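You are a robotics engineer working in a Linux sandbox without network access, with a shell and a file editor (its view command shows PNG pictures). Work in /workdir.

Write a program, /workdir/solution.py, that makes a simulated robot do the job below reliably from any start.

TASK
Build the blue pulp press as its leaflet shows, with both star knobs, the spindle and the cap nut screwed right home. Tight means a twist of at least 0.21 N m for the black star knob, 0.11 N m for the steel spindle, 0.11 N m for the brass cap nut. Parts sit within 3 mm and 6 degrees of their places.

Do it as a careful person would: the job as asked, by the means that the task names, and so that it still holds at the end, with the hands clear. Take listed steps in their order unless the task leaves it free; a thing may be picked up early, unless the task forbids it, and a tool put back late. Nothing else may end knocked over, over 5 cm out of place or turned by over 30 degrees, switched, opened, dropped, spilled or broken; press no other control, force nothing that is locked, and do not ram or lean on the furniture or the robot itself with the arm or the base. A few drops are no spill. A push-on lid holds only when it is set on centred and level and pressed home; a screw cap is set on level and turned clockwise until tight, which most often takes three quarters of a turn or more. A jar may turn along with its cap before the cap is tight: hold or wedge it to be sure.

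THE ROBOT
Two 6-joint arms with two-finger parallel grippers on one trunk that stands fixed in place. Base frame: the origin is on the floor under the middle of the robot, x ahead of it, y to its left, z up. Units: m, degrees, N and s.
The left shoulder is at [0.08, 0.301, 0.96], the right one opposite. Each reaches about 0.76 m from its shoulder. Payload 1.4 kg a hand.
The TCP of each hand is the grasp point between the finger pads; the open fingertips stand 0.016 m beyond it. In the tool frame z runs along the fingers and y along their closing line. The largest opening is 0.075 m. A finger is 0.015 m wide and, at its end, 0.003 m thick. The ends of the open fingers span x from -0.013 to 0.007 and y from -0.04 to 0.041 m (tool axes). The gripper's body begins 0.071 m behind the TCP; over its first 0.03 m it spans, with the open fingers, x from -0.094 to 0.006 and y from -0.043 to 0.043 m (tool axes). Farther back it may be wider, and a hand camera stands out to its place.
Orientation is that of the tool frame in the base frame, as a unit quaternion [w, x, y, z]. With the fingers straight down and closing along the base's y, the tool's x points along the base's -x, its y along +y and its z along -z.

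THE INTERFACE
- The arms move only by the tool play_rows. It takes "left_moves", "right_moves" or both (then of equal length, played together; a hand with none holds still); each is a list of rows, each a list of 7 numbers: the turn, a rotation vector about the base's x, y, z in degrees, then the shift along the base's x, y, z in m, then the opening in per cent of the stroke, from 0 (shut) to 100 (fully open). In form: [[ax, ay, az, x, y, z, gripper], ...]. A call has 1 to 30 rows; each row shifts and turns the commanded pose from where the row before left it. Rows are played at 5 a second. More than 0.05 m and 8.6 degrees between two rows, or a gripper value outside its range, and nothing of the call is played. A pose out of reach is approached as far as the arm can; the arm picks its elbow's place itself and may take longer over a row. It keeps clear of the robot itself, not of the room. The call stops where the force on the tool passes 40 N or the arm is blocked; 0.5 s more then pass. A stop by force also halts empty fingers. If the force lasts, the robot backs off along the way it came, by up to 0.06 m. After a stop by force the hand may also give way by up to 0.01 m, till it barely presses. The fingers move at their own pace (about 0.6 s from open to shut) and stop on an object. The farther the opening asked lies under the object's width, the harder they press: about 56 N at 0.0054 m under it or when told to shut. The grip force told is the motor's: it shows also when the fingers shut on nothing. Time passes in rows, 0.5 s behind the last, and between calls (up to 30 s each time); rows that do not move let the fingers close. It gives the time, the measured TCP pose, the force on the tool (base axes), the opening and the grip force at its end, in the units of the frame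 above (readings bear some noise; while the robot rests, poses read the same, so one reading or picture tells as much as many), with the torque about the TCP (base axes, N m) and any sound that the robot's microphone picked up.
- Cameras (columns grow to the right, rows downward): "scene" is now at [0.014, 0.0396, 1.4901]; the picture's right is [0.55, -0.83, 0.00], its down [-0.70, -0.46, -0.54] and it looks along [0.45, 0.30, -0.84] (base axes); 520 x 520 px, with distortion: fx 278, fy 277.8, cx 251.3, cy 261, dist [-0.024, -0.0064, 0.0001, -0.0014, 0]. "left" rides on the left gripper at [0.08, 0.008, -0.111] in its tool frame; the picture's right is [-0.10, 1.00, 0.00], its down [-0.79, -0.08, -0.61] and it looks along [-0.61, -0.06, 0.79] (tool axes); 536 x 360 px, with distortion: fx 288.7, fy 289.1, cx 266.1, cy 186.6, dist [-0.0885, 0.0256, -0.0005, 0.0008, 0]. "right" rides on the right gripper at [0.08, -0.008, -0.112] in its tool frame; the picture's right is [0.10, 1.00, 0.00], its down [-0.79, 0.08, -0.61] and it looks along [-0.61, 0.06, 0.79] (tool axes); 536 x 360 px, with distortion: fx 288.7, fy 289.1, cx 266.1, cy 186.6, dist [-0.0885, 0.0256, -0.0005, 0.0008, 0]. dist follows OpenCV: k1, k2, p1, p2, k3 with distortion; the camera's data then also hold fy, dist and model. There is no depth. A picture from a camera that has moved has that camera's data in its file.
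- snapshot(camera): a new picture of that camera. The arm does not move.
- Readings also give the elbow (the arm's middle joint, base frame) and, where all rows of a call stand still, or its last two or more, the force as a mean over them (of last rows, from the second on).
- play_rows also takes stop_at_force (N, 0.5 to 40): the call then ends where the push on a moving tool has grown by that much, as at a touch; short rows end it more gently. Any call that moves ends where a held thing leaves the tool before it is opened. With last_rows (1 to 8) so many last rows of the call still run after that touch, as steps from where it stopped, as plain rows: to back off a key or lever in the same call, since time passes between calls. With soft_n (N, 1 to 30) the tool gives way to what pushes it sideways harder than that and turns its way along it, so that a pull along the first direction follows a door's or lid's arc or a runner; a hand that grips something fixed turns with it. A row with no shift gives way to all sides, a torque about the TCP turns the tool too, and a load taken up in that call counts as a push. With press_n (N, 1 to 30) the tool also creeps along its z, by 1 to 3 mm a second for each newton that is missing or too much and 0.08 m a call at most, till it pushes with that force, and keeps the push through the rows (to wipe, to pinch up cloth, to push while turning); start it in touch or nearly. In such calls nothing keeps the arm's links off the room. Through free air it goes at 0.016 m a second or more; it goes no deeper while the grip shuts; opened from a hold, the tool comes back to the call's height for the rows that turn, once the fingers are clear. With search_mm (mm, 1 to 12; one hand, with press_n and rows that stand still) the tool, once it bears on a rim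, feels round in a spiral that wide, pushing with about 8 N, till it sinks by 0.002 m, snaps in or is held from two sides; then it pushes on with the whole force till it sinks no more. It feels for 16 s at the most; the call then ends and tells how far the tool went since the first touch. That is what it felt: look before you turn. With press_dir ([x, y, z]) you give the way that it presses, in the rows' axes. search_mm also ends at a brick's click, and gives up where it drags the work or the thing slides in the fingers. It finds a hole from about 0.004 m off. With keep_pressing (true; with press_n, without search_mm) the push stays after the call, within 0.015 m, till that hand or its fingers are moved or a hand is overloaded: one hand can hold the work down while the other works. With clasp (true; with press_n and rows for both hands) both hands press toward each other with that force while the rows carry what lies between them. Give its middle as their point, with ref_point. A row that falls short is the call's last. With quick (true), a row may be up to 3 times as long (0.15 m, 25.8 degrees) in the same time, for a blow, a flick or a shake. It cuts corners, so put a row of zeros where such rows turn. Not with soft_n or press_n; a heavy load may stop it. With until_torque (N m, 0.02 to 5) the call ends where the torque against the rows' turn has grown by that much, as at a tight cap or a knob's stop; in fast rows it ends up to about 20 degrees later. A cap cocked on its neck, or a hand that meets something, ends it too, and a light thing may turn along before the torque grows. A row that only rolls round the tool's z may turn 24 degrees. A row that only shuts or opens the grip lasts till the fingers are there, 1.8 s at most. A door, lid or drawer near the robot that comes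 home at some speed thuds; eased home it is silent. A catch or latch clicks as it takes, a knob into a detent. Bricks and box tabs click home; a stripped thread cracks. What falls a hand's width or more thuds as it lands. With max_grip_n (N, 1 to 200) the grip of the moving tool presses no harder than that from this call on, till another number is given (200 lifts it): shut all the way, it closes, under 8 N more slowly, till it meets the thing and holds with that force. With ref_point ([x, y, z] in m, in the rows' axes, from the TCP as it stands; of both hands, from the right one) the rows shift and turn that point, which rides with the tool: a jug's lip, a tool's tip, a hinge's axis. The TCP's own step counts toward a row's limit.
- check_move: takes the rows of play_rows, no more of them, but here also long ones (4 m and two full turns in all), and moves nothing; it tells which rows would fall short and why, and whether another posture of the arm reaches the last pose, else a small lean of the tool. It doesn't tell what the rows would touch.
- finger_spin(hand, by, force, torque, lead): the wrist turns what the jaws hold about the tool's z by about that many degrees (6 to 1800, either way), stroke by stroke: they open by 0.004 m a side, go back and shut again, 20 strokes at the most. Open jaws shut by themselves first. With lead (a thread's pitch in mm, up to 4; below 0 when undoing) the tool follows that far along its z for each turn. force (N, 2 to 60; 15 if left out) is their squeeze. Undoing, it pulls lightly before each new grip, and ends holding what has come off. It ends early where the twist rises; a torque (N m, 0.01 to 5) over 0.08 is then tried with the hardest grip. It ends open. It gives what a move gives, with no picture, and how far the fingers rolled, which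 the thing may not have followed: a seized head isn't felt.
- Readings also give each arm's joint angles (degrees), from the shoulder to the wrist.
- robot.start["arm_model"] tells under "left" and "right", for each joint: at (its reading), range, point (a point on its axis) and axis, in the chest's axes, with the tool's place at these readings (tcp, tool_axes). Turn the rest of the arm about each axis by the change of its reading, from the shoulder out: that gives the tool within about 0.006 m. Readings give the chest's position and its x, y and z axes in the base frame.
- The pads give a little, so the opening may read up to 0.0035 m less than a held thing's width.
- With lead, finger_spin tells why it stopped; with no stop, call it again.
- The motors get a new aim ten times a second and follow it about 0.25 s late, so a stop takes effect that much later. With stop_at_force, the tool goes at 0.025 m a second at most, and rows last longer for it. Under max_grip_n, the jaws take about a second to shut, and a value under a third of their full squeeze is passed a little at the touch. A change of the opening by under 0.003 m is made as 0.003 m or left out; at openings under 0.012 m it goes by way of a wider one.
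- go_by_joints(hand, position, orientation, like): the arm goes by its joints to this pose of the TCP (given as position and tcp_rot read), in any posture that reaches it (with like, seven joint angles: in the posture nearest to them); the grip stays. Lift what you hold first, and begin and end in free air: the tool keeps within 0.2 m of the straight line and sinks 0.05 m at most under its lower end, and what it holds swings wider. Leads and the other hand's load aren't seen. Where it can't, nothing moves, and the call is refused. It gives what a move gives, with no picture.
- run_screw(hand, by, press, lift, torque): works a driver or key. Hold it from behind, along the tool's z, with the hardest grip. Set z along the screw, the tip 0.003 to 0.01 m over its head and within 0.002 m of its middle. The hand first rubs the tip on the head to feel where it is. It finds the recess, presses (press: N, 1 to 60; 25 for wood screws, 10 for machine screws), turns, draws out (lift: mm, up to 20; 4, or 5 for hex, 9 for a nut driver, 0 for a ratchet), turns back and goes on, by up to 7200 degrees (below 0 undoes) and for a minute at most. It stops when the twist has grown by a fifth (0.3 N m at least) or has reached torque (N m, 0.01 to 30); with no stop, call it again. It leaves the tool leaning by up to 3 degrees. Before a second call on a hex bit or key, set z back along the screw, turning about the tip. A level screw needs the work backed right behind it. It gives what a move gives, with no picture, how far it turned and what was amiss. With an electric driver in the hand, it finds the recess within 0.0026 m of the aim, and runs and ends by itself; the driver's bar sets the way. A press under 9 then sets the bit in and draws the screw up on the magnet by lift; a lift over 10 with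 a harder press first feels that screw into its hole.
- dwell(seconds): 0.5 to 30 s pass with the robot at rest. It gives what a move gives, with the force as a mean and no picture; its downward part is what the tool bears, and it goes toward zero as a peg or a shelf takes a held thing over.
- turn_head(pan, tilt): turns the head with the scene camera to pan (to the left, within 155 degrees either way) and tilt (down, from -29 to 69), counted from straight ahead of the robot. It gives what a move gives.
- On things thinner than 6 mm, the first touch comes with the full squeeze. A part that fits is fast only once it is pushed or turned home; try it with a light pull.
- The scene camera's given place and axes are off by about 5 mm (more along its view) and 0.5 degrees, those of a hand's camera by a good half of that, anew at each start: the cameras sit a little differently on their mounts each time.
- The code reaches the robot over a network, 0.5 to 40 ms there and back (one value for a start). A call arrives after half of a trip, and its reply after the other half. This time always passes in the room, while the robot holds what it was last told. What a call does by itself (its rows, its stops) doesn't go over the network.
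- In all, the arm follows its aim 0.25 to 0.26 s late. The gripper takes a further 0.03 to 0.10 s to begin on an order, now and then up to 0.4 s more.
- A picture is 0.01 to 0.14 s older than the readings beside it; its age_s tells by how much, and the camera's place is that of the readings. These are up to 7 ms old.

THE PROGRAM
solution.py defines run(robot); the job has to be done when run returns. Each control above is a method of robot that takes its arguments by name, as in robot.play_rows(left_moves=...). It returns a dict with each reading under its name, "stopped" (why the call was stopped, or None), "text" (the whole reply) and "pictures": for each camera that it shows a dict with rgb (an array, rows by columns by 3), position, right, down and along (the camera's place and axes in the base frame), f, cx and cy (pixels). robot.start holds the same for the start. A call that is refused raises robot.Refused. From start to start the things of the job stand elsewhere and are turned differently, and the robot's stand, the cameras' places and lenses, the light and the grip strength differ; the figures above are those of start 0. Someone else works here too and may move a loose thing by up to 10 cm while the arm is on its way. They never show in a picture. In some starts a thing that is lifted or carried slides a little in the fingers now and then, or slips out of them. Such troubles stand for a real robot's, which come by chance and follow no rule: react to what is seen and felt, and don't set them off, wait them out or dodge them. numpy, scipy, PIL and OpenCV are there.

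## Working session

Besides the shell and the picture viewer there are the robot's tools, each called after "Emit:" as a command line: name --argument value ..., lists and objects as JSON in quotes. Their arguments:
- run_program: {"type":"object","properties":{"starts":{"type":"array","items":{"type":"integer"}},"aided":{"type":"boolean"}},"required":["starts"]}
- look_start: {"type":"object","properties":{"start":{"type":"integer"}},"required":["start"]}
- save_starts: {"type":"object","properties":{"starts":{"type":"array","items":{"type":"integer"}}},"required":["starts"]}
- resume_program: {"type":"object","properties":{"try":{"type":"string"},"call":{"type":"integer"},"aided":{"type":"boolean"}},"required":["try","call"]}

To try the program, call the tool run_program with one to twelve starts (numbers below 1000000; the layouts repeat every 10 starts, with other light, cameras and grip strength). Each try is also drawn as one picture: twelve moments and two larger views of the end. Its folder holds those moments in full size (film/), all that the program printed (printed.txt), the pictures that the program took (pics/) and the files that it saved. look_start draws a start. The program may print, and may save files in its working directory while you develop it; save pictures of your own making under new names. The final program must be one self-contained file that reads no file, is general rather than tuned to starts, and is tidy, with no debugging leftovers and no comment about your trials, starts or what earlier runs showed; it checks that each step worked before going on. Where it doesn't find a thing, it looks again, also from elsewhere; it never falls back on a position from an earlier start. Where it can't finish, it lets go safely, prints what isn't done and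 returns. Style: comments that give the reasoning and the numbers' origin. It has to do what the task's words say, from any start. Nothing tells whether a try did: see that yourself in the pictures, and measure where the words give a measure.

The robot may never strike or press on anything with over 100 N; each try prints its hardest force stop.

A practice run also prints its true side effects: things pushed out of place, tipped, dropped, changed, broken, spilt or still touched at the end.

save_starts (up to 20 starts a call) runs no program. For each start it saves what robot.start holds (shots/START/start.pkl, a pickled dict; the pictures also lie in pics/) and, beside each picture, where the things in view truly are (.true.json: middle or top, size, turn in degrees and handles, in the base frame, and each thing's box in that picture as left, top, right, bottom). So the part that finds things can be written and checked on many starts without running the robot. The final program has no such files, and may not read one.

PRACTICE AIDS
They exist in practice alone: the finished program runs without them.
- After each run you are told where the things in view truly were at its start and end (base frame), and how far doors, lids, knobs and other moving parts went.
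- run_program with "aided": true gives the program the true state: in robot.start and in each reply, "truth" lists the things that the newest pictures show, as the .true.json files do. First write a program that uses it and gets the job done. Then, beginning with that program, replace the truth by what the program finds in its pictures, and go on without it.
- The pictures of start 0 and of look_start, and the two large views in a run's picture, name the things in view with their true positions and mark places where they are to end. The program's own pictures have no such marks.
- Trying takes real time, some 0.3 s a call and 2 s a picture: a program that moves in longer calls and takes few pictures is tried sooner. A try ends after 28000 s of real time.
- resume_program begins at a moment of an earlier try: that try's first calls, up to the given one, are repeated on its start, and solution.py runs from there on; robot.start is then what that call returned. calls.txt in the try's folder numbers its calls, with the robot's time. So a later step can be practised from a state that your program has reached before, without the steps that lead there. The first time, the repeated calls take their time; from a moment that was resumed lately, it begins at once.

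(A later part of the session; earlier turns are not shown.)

Emit:
run_program --starts '[160,161,162,163,164,165,166,167,168,169]'

```text
start 160: the program ran to its end; ended at 2593 s after 1434 calls; force stops 0; side effects: none; picture: runs/032_start160/film.png
truly, at the start (base frame, m): white drip cup middle [0.15, 0.497, 0.756], turned 153.0 degrees; steel juice dish middle [0.208, 0.415, 0.751], turned -49.0 degrees; white drain disc middle [0.268, 0.284, 0.747], turned -45.0 degrees; steel press basket middle [0.422, 0.522, 0.77], turned -129.0 degrees; wooden ram middle [0.294, 0.58, 0.77], turned 126.0 degrees; steel pillar middle [0.435, 0.216, 0.78], turned 61.0 degrees; steel pillar middle [0.475, 0.473, 0.78], turned -34.0 degrees; blue yoke middle [0.39, 0.174, 0.751], turned 125.0 degrees; red hand wheel middle [0.521, 0.064, 0.752], turned -29.0 degrees; black star knob middle [0.639, 0.194, 0.75], turned 64.0 degrees; black star knob middle [0.547, 0.185, 0.75], turned -79.0 degrees; steel spindle middle [0.571, 0.36, 0.755], turned 88.0 degrees; brass cap nut middle [0.647, 0.305, 0.75], turned 17.0 degrees; yellow bottle middle [0.102, 0.611, 0.78], turned -44.0 degrees; orange bottle middle [0.051, 0.56, 0.78], turned -58.0 degrees; pink bottle middle [0.153, 0.662, 0.78], turned -30.0 degrees
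truly, at the end (base frame, m): white drip cup middle [0.352, 0.324, 0.768], turned 54.0 degrees; steel juice dish middle [0.4, 0.372, 0.803], turned -45.0 degrees; steel press basket middle [0.41, 0.381, 0.826], turned -145.0 degrees; wooden ram middle [0.41, 0.382, 0.84], turned 103.0 degrees; steel pillar middle [0.463, 0.329, 0.842], turned 77.0 degrees; steel pillar middle [0.357, 0.435, 0.842], turned 5.0 degrees; blue yoke middle [0.41, 0.382, 0.893], turned 134.0 degrees; red hand wheel middle [0.41, 0.383, 0.936], turned 9.0 degrees; black star knob middle [0.463, 0.329, 0.91], turned 11.0 degrees; black star knob middle [0.357, 0.435, 0.91], turned -123.0 degrees; steel spindle middle [0.41, 0.382, 0.915], turned -176.0 degrees; brass cap nut middle [0.41, 0.382, 0.958], turned 61.0 degrees; blue press base middle [0.389, 0.361, 0.828], turned -45.0 degrees
The dish is not where it was; trying again
The press is built.

start 161: the program ran to its end; ended at 2555 s after 1379 calls; force stops 0; side effects: none; picture: runs/032_start161/film.png
truly, at the start (base frame, m): white drip cup middle [0.524, 0.176, 0.756], turned -126.0 degrees; steel juice dish middle [0.348, 0.139, 0.751], turned -38.0 degrees; white drain disc middle [0.341, -0.029, 0.747], turned -80.0 degrees; steel press basket middle [0.488, 0.05, 0.77], turned -118.0 degrees; wooden ram middle [0.61, 0.119, 0.77], turned 91.0 degrees; steel pillar middle [0.632, -0.111, 0.78], turned 50.0 degrees; steel pillar middle [0.669, -0.431, 0.78], turned -2.0 degrees; blue yoke middle [0.32, -0.203, 0.751], turned 100.0 degrees; red hand wheel middle [0.376, -0.469, 0.752], turned -169.0 degrees; black star knob middle [0.388, -0.346, 0.75], turned -22.0 degrees; black star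 knob middle [0.617, -0.459, 0.75], turned -128.0 degrees; steel spindle middle [0.615, -0.276, 0.755], turned 53.0 degrees; brass cap nut middle [0.52, -0.344, 0.75], turned -54.0 degrees; green bottle middle [0.346, 0.324, 0.78], turned -110.0 degrees; purple bottle middle [0.418, 0.324, 0.78], turned -96.0 degrees; brown carton right bottom flap middle [0.368, 0.45, 0.744], turned to -0.0 degrees (shut 90.0, open 0.0)
truly, at the end (base frame, m): white drip cup middle [0.427, -0.119, 0.768], turned -164.0 degrees; steel juice dish middle [0.496, -0.12, 0.803], turned -90.0 degrees; steel press basket middle [0.51, -0.119, 0.826], turned -88.0 degrees; wooden ram middle [0.51, -0.119, 0.84], turned 61.0 degrees; steel pillar middle [0.51, -0.045, 0.842], turned 20.0 degrees; steel pillar middle [0.51, -0.195, 0.842], turned -4.0 degrees; blue yoke middle [0.51, -0.12, 0.893], turned 89.0 degrees; red hand wheel middle [0.509, -0.12, 0.936], turned -60.0 degrees; black star knob middle [0.51, -0.045, 0.91], turned 84.0 degrees; black star knob middle [0.51, -0.195, 0.91], turned -81.0 degrees; steel spindle middle [0.51, -0.12, 0.915], turned 120.0 degrees; brass cap nut middle [0.51, -0.12, 0.958], turned -2.0 degrees; green bottle middle [0.346, 0.324, 0.78], turned -110.0 degrees; orange bottle middle [0.382, 0.26, 0.78], turned -103.0 degrees; purple bottle middle [0.418, 0.324, 0.78], turned -96.0 degrees; yellow bottle middle [0.454, 0.26, 0.78], turned -89.0 degrees
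truly, parts that move: brown carton right bottom flap turns from 90 (shut) to 0 (open) degrees: -0 at the start, -0 to -0 on the way, -0 at the end
The yoke is not where it was; trying again
The press is built.

start 162: the program ran to its end; ended at 3125 s after 1720 calls; force stops 0; side effects: none; picture: runs/032_start162/film.png
truly, at the start (base frame, m): white drip cup middle [0.532, 0.23, 0.756], turned 104.0 degrees; steel juice dish middle [0.408, 0.15, 0.751], turned -176.0 degrees; white drain disc middle [0.369, -0.002, 0.747], turned 88.0 degrees; steel press basket middle [0.513, 0.135, 0.77], turned -82.0 degrees; wooden ram middle [0.627, 0.131, 0.77], turned 153.0 degrees; steel pillar middle [0.533, -0.422, 0.78], turned -94.0 degrees; steel pillar middle [0.614, -0.318, 0.78], turned -168.0 degrees; blue yoke middle [0.395, -0.187, 0.751], turned -83.0 degrees; red hand wheel middle [0.423, -0.383, 0.752], turned 37.0 degrees; black star knob middle [0.476, -0.293, 0.75], turned 96.0 degrees; black star knob middle [0.537, -0.294, 0.75], turned -72.0 degrees; steel spindle middle [0.74, -0.087, 0.754], turned 140.0 degrees; brass cap nut middle [0.61, -0.364, 0.75], turned 51.0 degrees; orange bottle middle [0.432, 0.31, 0.78], turned -103.0 degrees; yellow bottle middle [0.504, 0.31, 0.78], turned -89.0 degrees; green bottle middle [0.396, 0.374, 0.78], turned -110.0 degrees
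truly, at the end (base frame, m): white drip cup middle [0.479, -0.07, 0.768], turned 60.0 degrees; steel juice dish middle [0.547, -0.07, 0.803], turned -91.0 degrees; steel press basket middle [0.561, -0.069, 0.826], turned -137.0 degrees; wooden ram middle [0.561, -0.069, 0.84], turned 144.0 degrees; steel pillar middle [0.56, -0.145, 0.842], turned -23.0 degrees; steel pillar middle [0.561, 0.006, 0.842], turned -108.0 degrees; blue yoke middle [0.56, -0.071, 0.893], turned -90.0 degrees; red hand wheel middle [0.56, -0.071, 0.936], turned 133.0 degrees; black star knob middle [0.56, 0.005, 0.91], turned 122.0 degrees; black star knob middle [0.56, -0.145, 0.91], turned -1.0 degrees; steel spindle middle [0.56, -0.071, 0.915], turned 127.0 degrees; brass cap nut middle [0.56, -0.071, 0.958], turned 104.0 degrees; green bottle middle [0.396, 0.374, 0.78], turned -110.0 degrees; orange bottle middle [0.432, 0.31, 0.78], turned -103.0 degrees
The dish is not where it was; trying again
The press is built.

start 163: the program ran to its end; ended at 2465 s after 1274 calls; force stops 0; side effects: none; picture: runs/032_start163/film.png
truly, at the start (base frame, m): white drip cup middle [0.509, 0.188, 0.756], turned -80.0 degrees; steel juice dish middle [0.394, 0.116, 0.751], turned -161.0 degrees; white drain disc middle [0.34, -0.103, 0.747], turned -6.0 degrees; steel press basket middle [0.524, 0.086, 0.77], turned -90.0 degrees; wooden ram middle [0.626, 0.243, 0.77], turned -139.0 degrees; steel pillar middle [0.349, -0.176, 0.78], turned -95.0 degrees; steel pillar middle [0.61, -0.304, 0.78], turned 170.0 degrees; blue yoke middle [0.353, -0.386, 0.751], turned -87.0 degrees; red hand wheel middle [0.661, -0.38, 0.752], turned -15.0 degrees;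 black star knob middle [0.412, -0.342, 0.75], turned -84.0 degrees; black star knob middle [0.497, -0.388, 0.75], turned -163.0 degrees; steel spindle middle [0.522, -0.238, 0.762], turned 27.0 degrees; brass cap nut middle [0.48, -0.458, 0.75], turned -127.0 degrees; green bottle middle [0.346, 0.374, 0.78], turned -110.0 degrees; orange bottle middle [0.382, 0.31, 0.78], turned -103.0 degrees; purple bottle middle [0.418, 0.374, 0.78], turned -96.0 degrees
truly, at the end (base frame, m): white drip cup middle [0.428, -0.07, 0.768], turned -87.0 degrees; steel juice dish middle [0.496, -0.07, 0.803], turned -90.0 degrees; steel press basket middle [0.51, -0.07, 0.826], turned -29.0 degrees; wooden ram middle [0.509, -0.071, 0.84], turned 161.0 degrees; steel pillar middle [0.51, 0.004, 0.842], turned -51.0 degrees; steel pillar middle [0.509, -0.145, 0.842], turned -176.0 degrees; blue yoke middle [0.51, -0.07, 0.893], turned 90.0 degrees; red hand wheel middle [0.511, -0.07, 0.936], turned 14.0 degrees; black star knob middle [0.51, 0.005, 0.91], turned 17.0 degrees; black star knob middle [0.51, -0.145, 0.91], turned -49.0 degrees; steel spindle middle [0.51, -0.07, 0.915], turned 97.0 degrees; brass cap nut middle [0.51, -0.07, 0.958], turned -31.0 degrees; green bottle middle [0.346, 0.374, 0.78], turned -110.0 degrees; orange bottle middle [0.382, 0.31, 0.78], turned -103.0 degrees; purple bottle middle [0.418, 0.374, 0.78], turned -96.0 degrees; yellow bottle middle [0.454, 0.31, 0.78], turned -89.0 degrees
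The press is built.

start 164: the program ran to its end; ended at 2450 s after 1315 calls; force stops 0; side effects: none; picture: runs/032_start164/film.png
truly, at the start (base frame, m): white drip cup middle [0.674, 0.211, 0.756], turned 176.0 degrees; steel juice dish middle [0.354, 0.253, 0.751], turned -7.0 degrees; white drain disc middle [0.393, 0.135, 0.747], turned -108.0 degrees; steel press basket middle [0.499, 0.167, 0.77], turned -115.0 degrees; wooden ram middle [0.623, 0.124, 0.77], turned -59.0 degrees; steel pillar middle [0.375, -0.267, 0.78], turned -172.0 degrees; steel pillar middle [0.54, -0.283, 0.78], turned 89.0 degrees; blue yoke middle [0.353, -0.122, 0.751], turned -93.0 degrees; red hand wheel middle [0.378, -0.354, 0.752], turned 112.0 degrees; black star knob middle [0.467, -0.241, 0.75], turned -179.0 degrees; steel spindle middle [0.628, -0.234, 0.755], turned 86.0 degrees; green bottle middle [0.346, 0.424, 0.78], turned -110.0 degrees; orange bottle middle [0.382, 0.36, 0.78], turned -103.0 degrees; purple bottle middle [0.418, 0.424, 0.78], turned -96.0 degrees; brown carton right bottom flap middle [0.368, 0.55, 0.744], turned to -0.0 degrees (shut 90.0, open 0.0); yellow bottle middle [0.454, 0.36, 0.78], turned -89.0 degrees
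truly, at the end (base frame, m): white drip cup middle [0.429, -0.019, 0.768], turned -153.0 degrees; steel juice dish middle [0.496, -0.02, 0.803], turned -89.0 degrees; steel press basket middle [0.509, -0.019, 0.826], turned -84.0 degrees; wooden ram middle [0.51, -0.02, 0.84], turned -66.0 degrees; steel pillar middle [0.51, 0.055, 0.842], turned -97.0 degrees; steel pillar middle [0.509, -0.095, 0.842], turned 156.0 degrees; blue yoke middle [0.51, -0.02, 0.893], turned -89.0 degrees; red hand wheel middle [0.509, -0.02, 0.936], turned -152.0 degrees; black star knob middle [0.51, 0.055, 0.91], turned 158.0 degrees; black star knob middle [0.51, -0.095, 0.91], turned -61.0 degrees; steel spindle middle [0.51, -0.02, 0.915], turned 107.0 degrees; brass cap nut middle [0.51, -0.02, 0.958], turned 36.0 degrees; green bottle middle [0.346, 0.424, 0.78], turned -110.0 degrees; orange bottle middle [0.382, 0.36, 0.78], turned -103.0 degrees; purple bottle middle [0.418, 0.424, 0.78], turned -96.0 degrees; yellow bottle middle [0.454, 0.36, 0.78], turned -89.0 degrees
truly, parts that move: brown carton right bottom flap turns from 90 (shut) to 0 (open) degrees: -0 at the start, -0 to -0 on the way, -0 at the end
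The press is built.

start 165: the program ran to its end; ended at 2602 s after 1380 calls; force stops 0; side effects: none; picture: runs/032_start165/film.png
truly, at the start (base frame, m): white drip cup middle [0.451, 0.283, 0.756], turned 4.0 degrees; steel juice dish middle [0.402, 0.171, 0.751], turned 62.0 degrees; white drain disc middle [0.33, 0.027, 0.747], turned -89.0 degrees; steel press basket middle [0.582, 0.152, 0.77], turned -3.0 degrees; wooden ram middle [0.608, 0.273, 0.77], turned -44.0 degrees; steel pillar middle [0.402, -0.148, 0.78], turned -43.0 degrees; steel pillar middle [0.627, -0.054, 0.78], turned -95.0 degrees; blue yoke middle [0.335, -0.122, 0.751], turned -83.0 degrees; red hand wheel middle [0.369, -0.343, 0.752], turned -61.0 degrees; black star knob middle [0.458, -0.258, 0.75], turned 3.0 degrees; black star knob middle [0.53, -0.29, 0.75], turned 30.0 degrees; steel spindle middle [0.63, -0.213, 0.755], turned -85.0 degrees; brass cap nut middle [0.538, -0.375, 0.75], turned 37.0 degrees; wooden parts holder middle [0.505, -0.18, 0.763], turned -90.0 degrees; blue press base middle [0.481, -0.02, 0.828], turned -90.0 degrees; orange bottle middle [0.382, 0.36, 0.78], turned -103.0 degrees
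truly, at the end (base frame, m): white drip cup middle [0.428, -0.02, 0.768], turned -19.0 degrees; steel juice dish middle [0.495, -0.02, 0.803], turned -88.0 degrees; steel press basket middle [0.509, -0.019, 0.826], turned 37.0 degrees; wooden ram middle [0.508, -0.02, 0.84], turned -95.0 degrees; steel pillar middle [0.51, -0.095, 0.842], turned 16.0 degrees; steel pillar middle [0.51, 0.055, 0.842], turned -96.0 degrees; blue yoke middle [0.51, -0.02, 0.893], turned -90.0 degrees; red hand wheel middle [0.51, -0.02, 0.936], turned 27.0 degrees; black star knob middle [0.51, 0.055, 0.91], turned 87.0 degrees; black star knob middle [0.51, -0.095, 0.91], turned 115.0 degrees; steel spindle middle [0.51, -0.02, 0.915], turned -95.0 degrees; brass cap nut middle [0.51, -0.02, 0.958], turned 146.0 degrees; green bottle middle [0.346, 0.424, 0.78], turned -110.0 degrees; orange bottle middle [0.382, 0.36, 0.78], turned -103.0 degrees; purple bottle middle [0.418, 0.424, 0.78], turned -96.0 degrees; yellow bottle middle [0.454, 0.36, 0.78], turned -89.0 degrees
The spindle is not where it was; trying again
The press is built.

start 166: the program ran to its end; ended at 2868 s after 1537 calls; force stops 0; side effects: none; picture: runs/032_start166/film.png
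truly, at the start (base frame, m): white drip cup middle [0.401, 0.273, 0.756], turned -165.0 degrees; steel juice dish middle [0.397, 0.395, 0.751], turned 168.0 degrees; white drain disc middle [0.327, 0.187, 0.747], turned -89.0 degrees; steel press basket middle [0.511, 0.287, 0.77], turned -93.0 degrees; wooden ram middle [0.535, 0.427, 0.77], turned -176.0 degrees; steel pillar middle [0.647, 0.128, 0.78], turned -80.0 degrees; steel pillar middle [0.346, -0.144, 0.78], turned -25.0 degrees; blue yoke middle [0.346, 0.008, 0.751], turned -92.0 degrees; red hand wheel middle [0.6, -0.221, 0.752], turned -80.0 degrees; black star knob middle [0.403, -0.233, 0.75], turned 136.0 degrees; black star knob middle [0.566, -0.134, 0.75], turned -120.0 degrees; steel spindle middle [0.635, -0.06, 0.755], turned 172.0 degrees; brass cap nut middle [0.642, -0.129, 0.75], turned 169.0 degrees; blue press base middle [0.481, 0.13, 0.828], turned -90.0 degrees; wooden parts holder middle [0.463, -0.041, 0.763], turned -81.0 degrees; orange bottle middle [0.382, 0.51, 0.78], turned -103.0 degrees
truly, at the end (base frame, m): white drip cup middle [0.427, 0.131, 0.768], turned -105.0 degrees; steel juice dish middle [0.495, 0.131, 0.803], turned -90.0 degrees; steel press basket middle [0.51, 0.13, 0.826], turned -108.0 degrees; wooden ram middle [0.51, 0.13, 0.84], turned 131.0 degrees; steel pillar middle [0.51, 0.204, 0.842], turned -70.0 degrees; steel pillar middle [0.51, 0.055, 0.842], turned 40.0 degrees; blue yoke middle [0.51, 0.13, 0.893], turned -91.0 degrees; red hand wheel middle [0.51, 0.13, 0.936], turned -21.0 degrees; black star knob middle [0.51, 0.055, 0.91], turned 107.0 degrees; black star knob middle [0.51, 0.205, 0.91], turned -157.0 degrees; steel spindle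 middle [0.51, 0.13, 0.915], turned 114.0 degrees; brass cap nut middle [0.51, 0.13, 0.958], turned -138.0 degrees
The left arm stopped in row 7 (left hand): the held thing left the tool; the commanded pose is now the measured one; trying again
The fingers don't get round the knob; trying again
The fingers missed the spindle; trying again
There is less room round the spindle than it seemed; trying again
The press is built.

start 167: the program ran to its end; ended at 2515 s after 1357 calls; force stops 0; side effects: none; picture: runs/032_start167/film.png
truly, at the start (base frame, m): white drip cup middle [0.656, 0.257, 0.756], turned 130.0 degrees; steel juice dish middle [0.338, 0.242, 0.751], turned -132.0 degrees; white drain disc middle [0.345, 0.086, 0.747], turned -115.0 degrees; steel press basket middle [0.476, 0.185, 0.77], turned -167.0 degrees; wooden ram middle [0.512, 0.308, 0.77], turned 81.0 degrees; steel pillar middle [0.503, -0.17, 0.78], turned 39.0 degrees; steel pillar middle [0.597, 0.052, 0.78], turned -100.0 degrees; blue yoke middle [0.329, -0.063, 0.751], turned -91.0 degrees; red hand wheel middle [0.364, -0.28, 0.752], turned -97.0 degrees; black star knob middle [0.468, -0.343, 0.75], turned -132.0 degrees; black star knob middle [0.488, -0.278, 0.75], turned -18.0 degrees; steel spindle middle [0.608, -0.123, 0.755], turned -104.0 degrees; brass cap nut middle [0.485, -0.216, 0.75], turned 117.0 degrees; blue press base middle [0.481, 0.03, 0.828], turned -90.0 degrees; wooden parts holder middle [0.505, -0.13, 0.763], turned -90.0 degrees; orange bottle middle [0.382, 0.41, 0.78], turned -103.0 degrees
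truly, at the end (base frame, m): white drip cup middle [0.428, 0.031, 0.768], turned 131.0 degrees; steel juice dish middle [0.496, 0.031, 0.803], turned -90.0 degrees; steel press basket middle [0.511, 0.032, 0.826], turned -151.0 degrees; wooden ram middle [0.511, 0.031, 0.84], turned 36.0 degrees; steel pillar middle [0.51, -0.044, 0.842], turned 108.0 degrees; steel pillar middle [0.51, 0.106, 0.842], turned -85.0 degrees; blue yoke middle [0.51, 0.03, 0.893], turned -90.0 degrees; red hand wheel middle [0.511, 0.03, 0.936], turned -15.0 degrees; black star knob middle [0.51, -0.045, 0.91], turned -36.0 degrees; black star knob middle [0.51, 0.105, 0.91], turned 52.0 degrees; steel spindle middle [0.51, 0.03, 0.915], turned -91.0 degrees; brass cap nut middle [0.51, 0.03, 0.958], turned -177.0 degrees; orange bottle middle [0.382, 0.41, 0.78], turned -103.0 degrees; green bottle middle [0.346, 0.474, 0.78], turned -110.0 degrees; yellow bottle middle [0.454, 0.41, 0.78], turned -89.0 degrees; purple bottle middle [0.418, 0.474, 0.78], turned -96.0 degrees
The yoke is not where it was; trying again
The press is built.

start 168: the program ran to its end; ended at 2454 s after 1319 calls; force stops 0; side effects: none; picture: runs/032_start168/film.png
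truly, at the start (base frame, m): white drip cup middle [0.582, 0.022, 0.756], turned 13.0 degrees; steel juice dish middle [0.399, 0.115, 0.751], turned 80.0 degrees; white drain disc middle [0.388, 0.001, 0.747], turned -82.0 degrees; steel press basket middle [0.538, 0.128, 0.77], turned 45.0 degrees; wooden ram middle [0.691, 0.187, 0.77], turned -34.0 degrees; steel pillar middle [0.418, -0.176, 0.78], turned -103.0 degrees; steel pillar middle [0.355, -0.125, 0.78], turned 2.0 degrees; blue yoke middle [0.358, -0.315, 0.751], turned 83.0 degrees; red hand wheel middle [0.464, -0.47, 0.752], turned -127.0 degrees; black star knob middle [0.483, -0.368, 0.75], turned -20.0 degrees; black star knob middle [0.447, -0.289, 0.75], turned 84.0 degrees; steel spindle middle [0.661, -0.271, 0.755], turned -5.0 degrees; green bottle middle [0.396, 0.324, 0.78], turned -110.0 degrees; brown carton back bottom flap middle [0.414, 0.48, 0.751], turned to 0.0 degrees (shut 90.0, open 0.0); purple bottle middle [0.468, 0.324, 0.78], turned -96.0 degrees; orange bottle middle [0.432, 0.26, 0.78], turned -103.0 degrees
truly, at the end (base frame, m): white drip cup middle [0.477, -0.12, 0.768], turned 5.0 degrees; steel juice dish middle [0.546, -0.12, 0.803], turned -90.0 degrees; steel press basket middle [0.56, -0.12, 0.826], turned -7.0 degrees; wooden ram middle [0.561, -0.12, 0.84], turned -78.0 degrees; steel pillar middle [0.559, -0.195, 0.842], turned -51.0 degrees; steel pillar middle [0.559, -0.045, 0.842], turned 46.0 degrees; blue yoke middle [0.56, -0.12, 0.893], turned 90.0 degrees; red hand wheel middle [0.56, -0.12, 0.936], turned -32.0 degrees; black star knob middle [0.56, -0.195, 0.91], turned 79.0 degrees; black star knob middle [0.56, -0.045, 0.91], turned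 177.0 degrees; steel spindle middle [0.56, -0.12, 0.915], turned 126.0 degrees; brass cap nut middle [0.56, -0.12, 0.958], turned -92.0 degrees; green bottle middle [0.396, 0.324, 0.78], turned -110.0 degrees; orange bottle middle [0.432, 0.26, 0.78], turned -103.0 degrees; purple bottle middle [0.468, 0.324, 0.78], turned -96.0 degrees
truly, parts that move: brown carton back bottom flap turns from 90 (shut) to 0 (open) degrees: 0 at the start, 0 to 0 on the way, 0 at the end
The press is built.

start 169: the program ran to its end; ended at 2645 s after 1383 calls; force stops 0; side effects: none; picture: runs/032_start169/film.png
truly, at the start (base frame, m): white drip cup middle [0.505, 0.437, 0.756], turned -136.0 degrees; steel juice dish middle [0.265, 0.357, 0.751], turned -67.0 degrees; white drain disc middle [0.307, 0.243, 0.747], turned -42.0 degrees; steel press basket middle [0.378, 0.435, 0.77], turned -45.0 degrees; wooden ram middle [0.34, 0.568, 0.77], turned -36.0 degrees; steel pillar middle [0.444, 0.048, 0.78], turned 75.0 degrees; steel pillar middle [0.328, 0.172, 0.78], turned -39.0 degrees; blue yoke middle [0.443, 0.13, 0.751], turned -41.0 degrees; red hand wheel middle [0.783, 0.228, 0.752], turned -94.0 degrees; black star knob middle [0.688, 0.064, 0.75], turned 40.0 degrees; black star knob middle [0.658, 0.298, 0.75], turned -43.0 degrees; steel spindle middle [0.551, 0.193, 0.754], turned -105.0 degrees; brass cap nut middle [0.617, 0.109, 0.75], turned -79.0 degrees; yellow bottle middle [0.173, 0.54, 0.78], turned -44.0 degrees; blue press base middle [0.46, 0.29, 0.828], turned -45.0 degrees; green bottle middle [0.051, 0.509, 0.78], turned -65.0 degrees
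truly, at the end (base frame, m): white drip cup middle [0.423, 0.254, 0.768], turned -37.0 degrees; steel juice dish middle [0.471, 0.302, 0.803], turned -49.0 degrees; steel press basket middle [0.48, 0.312, 0.826], turned -57.0 degrees; wooden ram middle [0.481, 0.313, 0.84], turned -62.0 degrees; steel pillar middle [0.533, 0.258, 0.842], turned 121.0 degrees; steel pillar middle [0.427, 0.364, 0.842], turned -9.0 degrees; blue yoke middle [0.48, 0.312, 0.893], turned -46.0 degrees; red hand wheel middle [0.48, 0.311, 0.936], turned -107.0 degrees; black star knob middle [0.534, 0.258, 0.91], turned 6.0 degrees; black star knob middle [0.428, 0.364, 0.91], turned -67.0 degrees; steel spindle middle [0.48, 0.312, 0.915], turned -98.0 degrees; brass cap nut middle [0.48, 0.312, 0.958], turned -91.0 degrees; orange bottle middle [0.122, 0.489, 0.78], turned -58.0 degrees
There is less room round the spindle than it seemed; trying again
The press is built.
```

```bash
cd /workdir && for n in 160 161 162 163 164 165 166 167 168 169; do echo "== $n"; grep -E "stroke |strokes|checkpoint (knob|spindle|nut)" runs/032_start$n/dev.txt | awk '/checkpoint/{print p2" || "p1"  -> "$3} {p2=p1;p1=$0}' | cut -c1-170; done
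```

```text
== 160
[746] stroke True False 96.00 0.62 0.0316 -0.0004 || [752] stroke True True 10.01 0.69 0.0316 -0.0004  -> knob
[985] stroke True True 50.13 0.63 0.0319 -0.0007 || [994] stroke True True 9.10 0.66 0.0316 -0.0016  -> knob
[1200] stroke True False 142.05 0.0700 0.0281 0.0005 || [1209] stroke True True 27.46 0.61 0.0281 0.0000  -> spindle
[1416] stroke False True 134.63 0.21 0.0249 0.0016 || [1425] stroke True True 8.81 0.48 0.0238 0.0014  -> nut
== 161
[755] stroke True False 19.27 0.62 0.0318 -0.0008 || [763] stroke True True 21.12 0.73 0.0318 -0.0008  -> knob
[960] stroke True True 49.26 0.68 0.0316 0.0000 || [973] stroke True True 19.71 0.65 0.0316 -0.0004  -> knob
[1149] stroke False True 134.74 0.25 0.0285 0.0017 || [1159] stroke True True 14.93 0.50 0.0279 0.0009  -> spindle
[1361] stroke False False 135.75 0.12 0.0243 0.0009 || [1367] stroke True True 21.84 0.54 0.0241 0.0005  -> nut
== 162
[997] stroke True True 37.45 0.63 0.0315 0.0001 || [1008] stroke True True 14.14 0.75 0.0318 0.0000  -> knob
[1218] stroke True True 94.05 0.63 0.0315 0.0004 || [1228] stroke True True 10.71 0.63 0.0315 0.0002  -> knob
[1454] stroke False False 95.15 0.15 0.0283 0.0009 || [1462] stroke True True 30.11 0.49 0.0280 0.0004  -> spindle
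[1700] stroke True False 114.21 0.38 0.0240 0.0002 || [1708] stroke True True 23.51 0.50 0.0240 0.0000  -> nut
== 163
[644] stroke True True 43.73 0.65 0.0323 0.0000 || [652] stroke True True 5.52 0.64 0.0321 -0.0000  -> knob
[852] stroke True False 62.91 0.62 0.0323 0.0000 || [857] stroke True True 5.01 0.66 0.0325 0.0000  -> knob
[1049] stroke True True 114.01 0.63 0.0286 0.0004 || [1057] stroke True True 5.78 0.48 0.0281 -0.0005  -> spindle
[1250] stroke False True 124.55 -0.0200 0.0000 0.0013 || [1266] stroke True True 23.29 0.52 0.0240 0.0019  -> nut
== 164
[680] stroke True False 44.98 0.62 0.0324 0.0000 || [685] stroke True True 5.95 0.72 0.0316 0.0000  -> knob
[872] stroke True False 95.03 0.62 0.0320 0.0000 || [879] stroke True True 5.07 0.75 0.0316 0.0001  -> knob
[1074] stroke True True 58.91 0.80 0.0281 -0.0004 || [1081] stroke True True 3.01 0.86 0.0281 -0.0004  -> spindle
[1300] stroke False False 121.02 0.0500 0.0250 0.0010 || [1307] stroke True True 15.44 0.44 0.0238 0.0017  -> nut
== 165
[646] stroke True False 119.55 0.24 0.0315 0.0004 || [654] stroke True True 20.07 0.63 0.0315 0.0000  -> knob
[882] stroke True True 69.03 0.63 0.0315 0.0000 || [890] stroke True True 4.33 0.67 0.0315 -0.0005  -> knob
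[1136] stroke True True 39.72 0.55 0.0285 0.0000 || [1143] stroke True True 3.40 0.56 0.0281 0.0001  -> spindle
[1359] stroke False True 120.86 0.25 0.0247 0.0011 || [1372] stroke True True 23.67 0.44 0.0239 0.0013  -> nut
== 166
[773] stroke True False 12.86 0.62 0.0315 -0.0010 || [780] stroke True True 15.85 0.66 0.0315 -0.0010  -> knob
[986] stroke True True 79.19 0.66 0.0315 0.0000 || [998] stroke True True 19.25 0.64 0.0316 -0.0001  -> knob
[1247] stroke False True 57.61 0.22 0.0282 0.0007 || [1256] stroke True True 10.66 0.70 0.0282 0.0009  -> spindle
[1521] stroke False False 74.39 0.0200 0.0243 0.0006 || [1527] stroke True True 21.67 0.48 0.0241 0.0004  -> nut
== 167
[689] stroke True False 2.33 0.62 0.0323 -0.0003 || [694] stroke True True 5.49 0.83 0.0323 -0.0003  -> knob
[891] stroke True True 109.82 0.64 0.0321 0.0001 || [898] stroke True True 2.28 0.68 0.0323 -0.0001  -> knob
[1079] stroke False True 52.32 0.34 0.0287 0.0007 || [1086] stroke True True 3.50 0.44 0.0284 0.0005  -> spindle
[1339] stroke True True 43.26 0.47 0.0238 0.0002 || [1349] stroke True True 13.89 0.45 0.0239 0.0003  -> nut
== 168
[718] stroke True False 97.13 0.48 0.0321 0.0004 || [723] stroke True True 6.68 0.69 0.0317 0.0001  -> knob
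[884] stroke True False 27.66 0.62 0.0323 0.0000 || [890] stroke True True 9.57 0.64 0.0315 0.0000  -> knob
[1084] stroke True True 75.29 0.54 0.0284 0.0000 || [1091] stroke True True 2.84 0.74 0.0279 0.0008  -> spindle
[1302] stroke True True 78.18 0.45 0.0244 0.0004 || [1311] stroke True True 10.24 0.56 0.0240 0.0004  -> nut
== 169
[780] stroke True True 101.91 0.65 0.0322 -0.0002 || [788] stroke True True 2.30 0.70 0.0315 -0.0008  -> knob
[977] stroke True True 40.36 0.64 0.0317 -0.0004 || [986] stroke True True 7.13 0.63 0.0317 -0.0008  -> knob
[1172] stroke False True 67.89 0.34 0.0288 0.0008 || [1179] stroke True True 2.70 0.81 0.0281 0.0006  -> spindle
[1370] stroke False False 102.50 0.10 0.0247 0.0007 || [1374] stroke True True 7.32 0.46 0.0245 0.0004  -> nut
```

View /workdir/runs/032_start166/film.png

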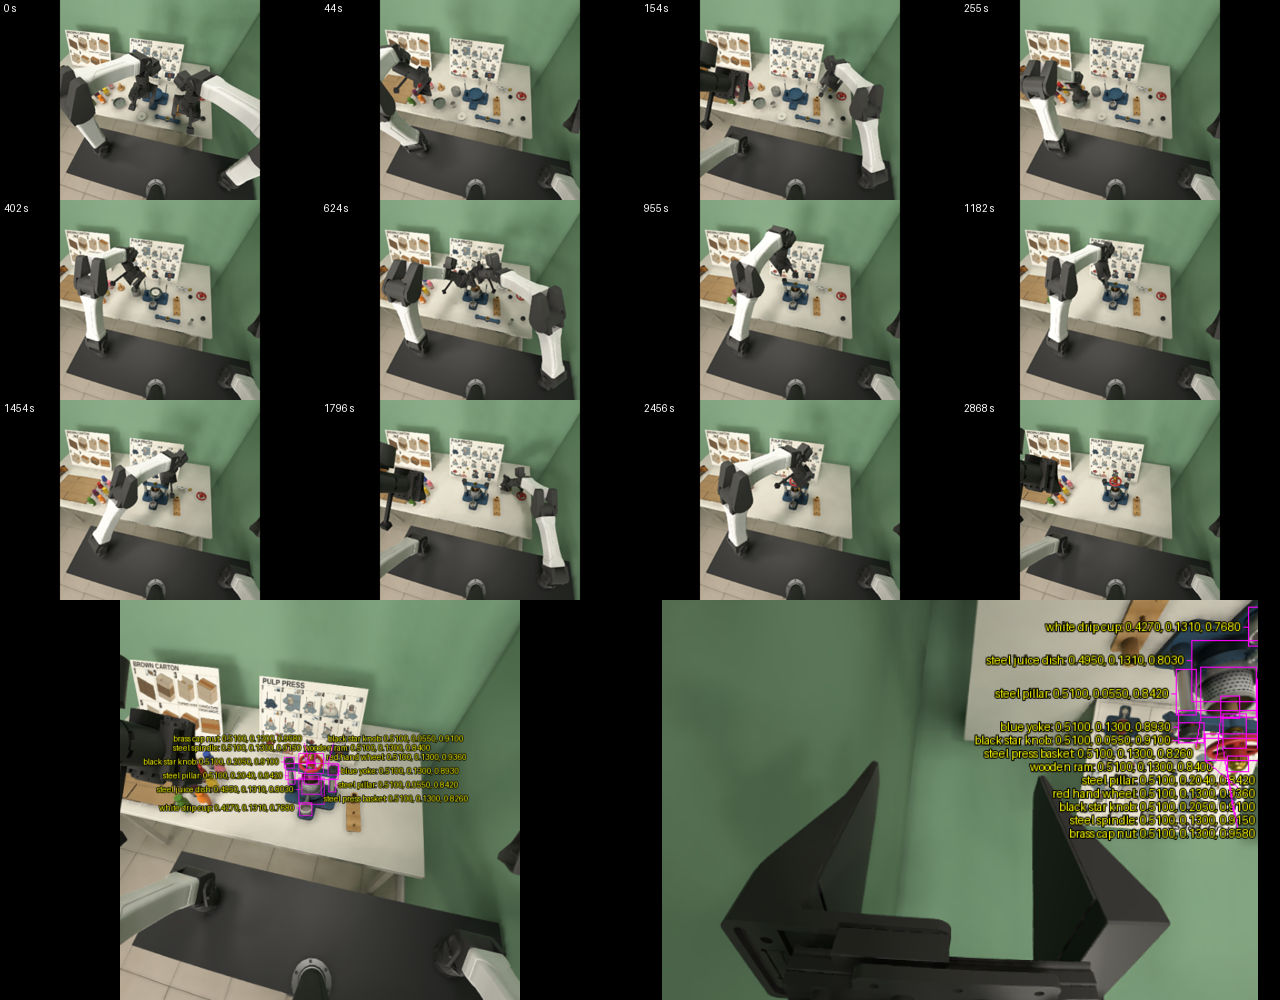

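```bash
cd /workdir && for n in 160 161 162 163 164 165 166 167 168 169; do echo "== $n: depth tries: $(awk '/ plan /{if(n)printf "%s:%d ",p,n; p=$3;n=0} / miss /{m++} / depth /{n++} END{printf "%s:%d",p,n}' runs/032_start$n/dev.txt)"; grep -E "mishap|   !" runs/032_start$n/dev.txt | cut -c1-230; done
```

```text
== 160: depth tries: cup:1 dish:1 disc:1 basket:1 ram:1 pillar:1 pillar:1 yoke:1 knob:1 knob:1 spindle:3 wheel:1 nut:1
[139] mishap the dish is not where it was
== 161: depth tries: cup:1 dish:1 disc:1 basket:1 ram:1 pillar:1 pillar:1 yoke:1 knob:1 knob:1 spindle:1 wheel:1 nut:1
[469] mishap the yoke is not where it was
   ! play_rows None [] None [([0.04, 0.02, 0.03], [1.9, 2.5, 0.8])]
== 162: depth tries: cup:1 dish:1 disc:1 basket:1 ram:2 pillar:1 pillar:7 yoke:1 knob:1 knob:1 spindle:3 wheel:1 nut:1
[272] mishap the dish is not where it was
== 163: depth tries: cup:1 dish:1 disc:1 basket:1 ram:1 pillar:1 pillar:1 yoke:1 knob:1 knob:1 spindle:1 wheel:1 nut:1
   ! play_rows stopped in row 26 (right hand): the held thing left the tool; the commanded pose is now the measured one [] None [([-0.04, 0.0, -0.04], [-0.6, 0.0, -0.1])]
== 164: depth tries: cup:1 dish:2 disc:1 basket:2 ram:1 pillar:1 pillar:1 yoke:1 knob:1 knob:1 spindle:1 wheel:1 nut:1
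== 165: depth tries: cup:1 dish:1 disc:1 basket:1 ram:3 pillar:1 pillar:1 yoke:1 knob:1 knob:2 spindle:1 wheel:1 nut:1
[932] mishap the spindle is not where it was
== 166: depth tries: cup:1 dish:1 disc:1 basket:1 ram:1 pillar:1 pillar:1 yoke:1 knob:1 knob:1 spindle:2 wheel:1 nut:1
   ! play_rows stopped in row 7 (left hand): the held thing left the tool; the commanded pose is now the measured one [] None [([-0.01, -0.04, 0.03], [0.5, -0.3, -2.6])]
[412] mishap the left arm stopped in row 7 (left hand): the held thing left the tool; the commanded pose is now the measured one
[559] mishap the fingers don't get round the knob
[1018] mishap the fingers missed the spindle
[1072] mishap there is less room round the spindle than it seemed
== 167: depth tries: cup:1 dish:2 disc:2 basket:2 ram:1 pillar:1 pillar:1 yoke:1 knob:1 knob:2 spindle:1 wheel:1 nut:1
[417] mishap the yoke is not where it was
== 168: depth tries: cup:1 dish:1 disc:2 basket:1 ram:1 pillar:1 pillar:2 yoke:1 knob:1 knob:1 spindle:2 wheel:1 nut:1
   ! play_rows None [] None [([-0.01, 0.03, -0.01], [0.8, -0.5, 0.0])]
== 169: depth tries: cup:1 dish:1 disc:1 basket:1 ram:1 pillar:1 pillar:2 yoke:2 knob:1 knob:1 spindle:1 wheel:1 nut:1
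[1027] mishap there is less room round the spindle than it seemed
```

```bash
cd /workdir && grep -v "^   trim\|   true\|   truth" runs/032_start166/dev.txt | grep -n -B7 -A9 "mishap" | cut -c1-190
```

```text
110-[393] set pillar [-0.84  0.02  0.88] 0.76 8.29 0.80
111-== checkpoint pillar 393 t 629.6 wall 906 cpu 105 MB 453
112-[393] plan pillar 0.99 0 30 0.0000 60.00 True
113-[400] eye #48 0.66 0.89
114-[402] eye #49 0.75 1.00
115-[410] grip [ 0.  -0.1 -0.4 -0.1 -0.5  1.7] 0.0191
116-   ! play_rows stopped in row 7 (left hand): the held thing left the tool; the commanded pose is now the measured one [] None [([-0.01, -0.04, 0.03], [0.5, -0.3, -2.6])]
117:[412] mishap the left arm stopped in row 7 (left hand): the held thing left the tool; the commanded pose is now the measured one
118-[423] spot pillar 0 0.82 0 0.17 0 0.14 0 0.0970 90 0.0078 90 0.0247 90 0.35 90 0.22
119-[423] again #50 True
120-[423] plan pillar 0.90 0 40 262.50 45.00 True
121-[429] eye #51 0.82 0.64
122-[431] eye #52 0.78 0.96
123-[438] grip [-0.  -1.6 -2.1 -0.5 -0.   1.3] 0.0192
124-[440] hold #53 0.77 0.75 0.66 [-0.   0.3  0.  -0.8 -0.  -1.1] inhand [-0.1 -0.1  8.1] 40.20
125-[444] hold #54 0.81 0.78 0.73 [ 0.  -0.1 -0.  -0.1 -0.   0. ] inhand [-0.1 -0.   8. ] 40.00
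126-[449] sight #55 0.66 0.83 inhand [-0.1  0.1  7.9] 40.00
--
150-[532] seat [-0.1 -0.2  0.1  1.2 -0.7 -0.4]
151-[538] sight #67 0.69 0.81
152-[538] set yoke [0.2  0.12 0.05] 0.58 0.0620 0.81
153-== checkpoint yoke 538 t 837.5 wall 1131 cpu 120 MB 453
154-[538] plan knob 0.61 0 45 0.0000 22.50 True
155-[546] eye #68 0.61 0.91
156-[548] eye #69 0.74 0.92
157:[559] mishap the fingers don't get round the knob
158-[560] plan knob 0.60 0 45 7.50 22.50 True
159-[563] eye #70 0.61 1.00
160-[565] eye #71 0.70 1.00
161-[575] grip [ 0.  -0.6 -4.3  1.9 -1.5  5.2] 0.0319
162-[577] hold #72 0.74 0.71 0.62 [-0.1  0.  -0.2 -0.3 -0.   0.3] inhand [ 5.1 -0.  10.2] 45.40
163-[582] hold #73 0.22 0.77 0.65 [ 2.3 -0.   2.3  2.1 -0.1  1.4] inhand [ 7.2 -0.1 11.7] 45.40
164-[588] sight #74 0.68 0.73 inhand [ 7.8 -0.1 10.5] 45.40
165-[596] sight #75 0.68 0.79 inhand [ 8.  -0.  10.1] 45.40
166-[596] miss [ 0.4 -0.5 -1.1 -1.6 -0.3 -1. ]
--
381-[1004] set knob [-0.67 -0.57 -0.71] 1.58 -19.40 0.61
382-== checkpoint knob 1004 t 1688.4 wall 3014 cpu 145 MB 453
383-[1004] staging 0.0000 0.44 0.78
384-[1004] plan spindle 0.70 1 185 135.00 157.50 False
385-[1010] lying #107 18.02 1.00 [ 0.  -0.  -2.  -1.5 -0.8  0. ]
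386-[1012] lying #108 19.58 1.00 [-0.  -0.  -0.   0.7  0.2  0. ]
387-[1018] grip [-0.1 -0.  -0.1 -0.  -0.   0.5] 0.0000
388:[1018] mishap the fingers missed the spindle
389-[1030] glints 29.20 5.00 29.20 6.80 5.00 28.50 3.40 -5.40 29.10 29.10 -12.50
390-[1039] spindle #109 47.64
391-[1039] again #110 True
392-[1039] staging 0.0000 0.21 0.76
393-[1039] plan spindle 0.22 1 140 345.00 0.0000 False
394-[1043] lying #111 10.48 0.93 [ 0.  -0.   0.   0.   1.7  0. ]
395-[1045] lying #112 5.98 1.00 [-0.  -0.   0.   0.  -1.5  0. ]
396-[1055] grip [-0.5 -0.7  0.4 -0.6 -0.5  3.4] 0.0283
397-[1057] hold #113 0.56 0.51 0.42 [-0.   0.3 -0.   0.6  0.   0. ] inhand [ 3.   0.1 10.8] 140.00
398-[1066] plan spindle 0.56 1 65 352.50 127.50 True
399-[1072] lying #114 17.12 1.00 [-13.4   7.6   1.    1.5   6.5   0. ]
400:[1072] mishap there is less room round the spindle than it seemed
401-[1074] staging 0.31 0.43 0.68
402-[1074] plan spindle 0.75 0 180 180.00 202.50 False
403-[1080] lying #115 18.30 1.00 [-13.4   7.5   0.    0.3   0.4   0. ]
404-[1082] lying #116 16.67 1.00 [-13.4   7.5  -0.   -0.9   0.4   0. ]
405-[1090] grip [-0.   0.1  1.5 -0.4  0.3  0.2] 0.0157
406-[1092] hold #117 0.56 0.53 0.44 [ 0.1 -0.4 -0.1 -0.9  0.   0.3] inhand [-0.8 -2.  24.3] 37.80
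407-[1100] plan spindle 0.58 0 60 337.50 37.50 True
408-[1104] lying #118 16.70 1.00 [ 19.1  10.8  -1.    7.2 -12.1   0. ]
409-[1106] lying #119 17.42 1.00 [19.2 10.7 -0.   0.1 -0.2  0. ]
```

```bash
cd /workdir && awk '/plan pillar/{n++} n==3' runs/032_start162/dev.txt | grep -v "   true\|   truth" | head -70 | cut -c1-200; grep -n "plan " runs/032_start162/dev.txt | cut -c1-80
```

```text
83:[212] plan cup 0.96 0 35 127.50 82.50 True
105:[264] plan dish 0.63 0 40 67.50 67.50 True
112:[281] plan dish 0.95 0 20 165.00 165.00 False
120:[303] plan dish 0.79 1 30 127.50 127.50 True
140:[348] plan disc 0.44 1 25 157.50 75.00 True
159:[402] plan basket 0.86 1 45 135.00 82.50 True
184:[470] plan ram 0.88 0 45 60.00 105.00 True
210:[552] plan pillar 0.91 1 50 60.00 120.00 True
232:[614] plan pillar 0.97 1 40 30.00 105.00 True
280:[746] plan yoke 0.70 0 50 30.00 30.00 True
302:[810] plan knob 0.80 1 50 60.00 150.00 True
408:[1014] plan knob 0.85 1 45 45.00 157.50 True
507:[1234] plan spindle 0.29 1 190 225.00 180.00 False
517:[1265] plan spindle 0.78 0 55 45.00 52.50 True
607:[1468] plan wheel 0.95 1 45 22.50 352.50 True
626:[1517] plan nut 0.83 1 40 60.00 352.50 True
```

```bash
cd /workdir && awk '/\[538\] plan knob/{f=1} f{print; if(++n>14) exit}' runs/032_start166/dev.txt | cut -c1-260; python3 - <<'E'
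import cv2,numpy as np
d='/workdir/runs/032_start166/my/'
ims=[cv2.resize(cv2.imread(d+'%03d_0.jpg'%i),(804,540)) for i in (69,71,108,110)]
cv2.imwrite('/tmp/a.png',np.vstack([np.hstack(ims[:2]),np.hstack(ims[2:])]))
E
```

```text
[538] plan knob 0.61 0 45 0.0000 22.50 True
[546] eye #68 0.61 0.91
[548] eye #69 0.74 0.92
   trim [[2.5,-2.5,9.5 -2.8,2.3,-1.8 -0.1,0.1,0.8]] rot [ 0.2 -0.6  0.1]
   trim [[0.2,0.5,-2.2 0.4,-0.0,-1.6 2.1,-1.4,1.7 1.7,-1.5,1.0 1.6,-1.5,0.9 1.4,-1.3,0.1 -2.6,1.9,-7.1]] rot [0.  1.2 0.6]
[559] mishap the fingers don't get round the knob
[560] plan knob 0.60 0 45 7.50 22.50 True
[563] eye #70 0.61 1.00
[565] eye #71 0.70 1.00
   trim [[-0.7,1.6,-0.5]] rot [ 0.6 -0.   0.2]
   trim [[1.7,-2.7,3.4 -0.7,-0.7,-2.0 -1.2,-0.0,-2.2 -0.4,1.2,-3.0 1.9,-1.1,2.3 -0.7,1.0,-3.6 -1.4,1.5,-3.9]] rot [-0.2  0.4  0.5]
[575] grip [ 0.  -0.6 -4.3  1.9 -1.5  5.2] 0.0319
[577] hold #72 0.74 0.71 0.62 [-0.1  0.  -0.2 -0.3 -0.   0.3] inhand [ 5.1 -0.  10.2] 45.40
[582] hold #73 0.22 0.77 0.65 [ 2.3 -0.   2.3  2.1 -0.1  1.4] inhand [ 7.2 -0.1 11.7] 45.40
[588] sight #74 0.68 0.73 inhand [ 7.8 -0.1 10.5] 45.40
```

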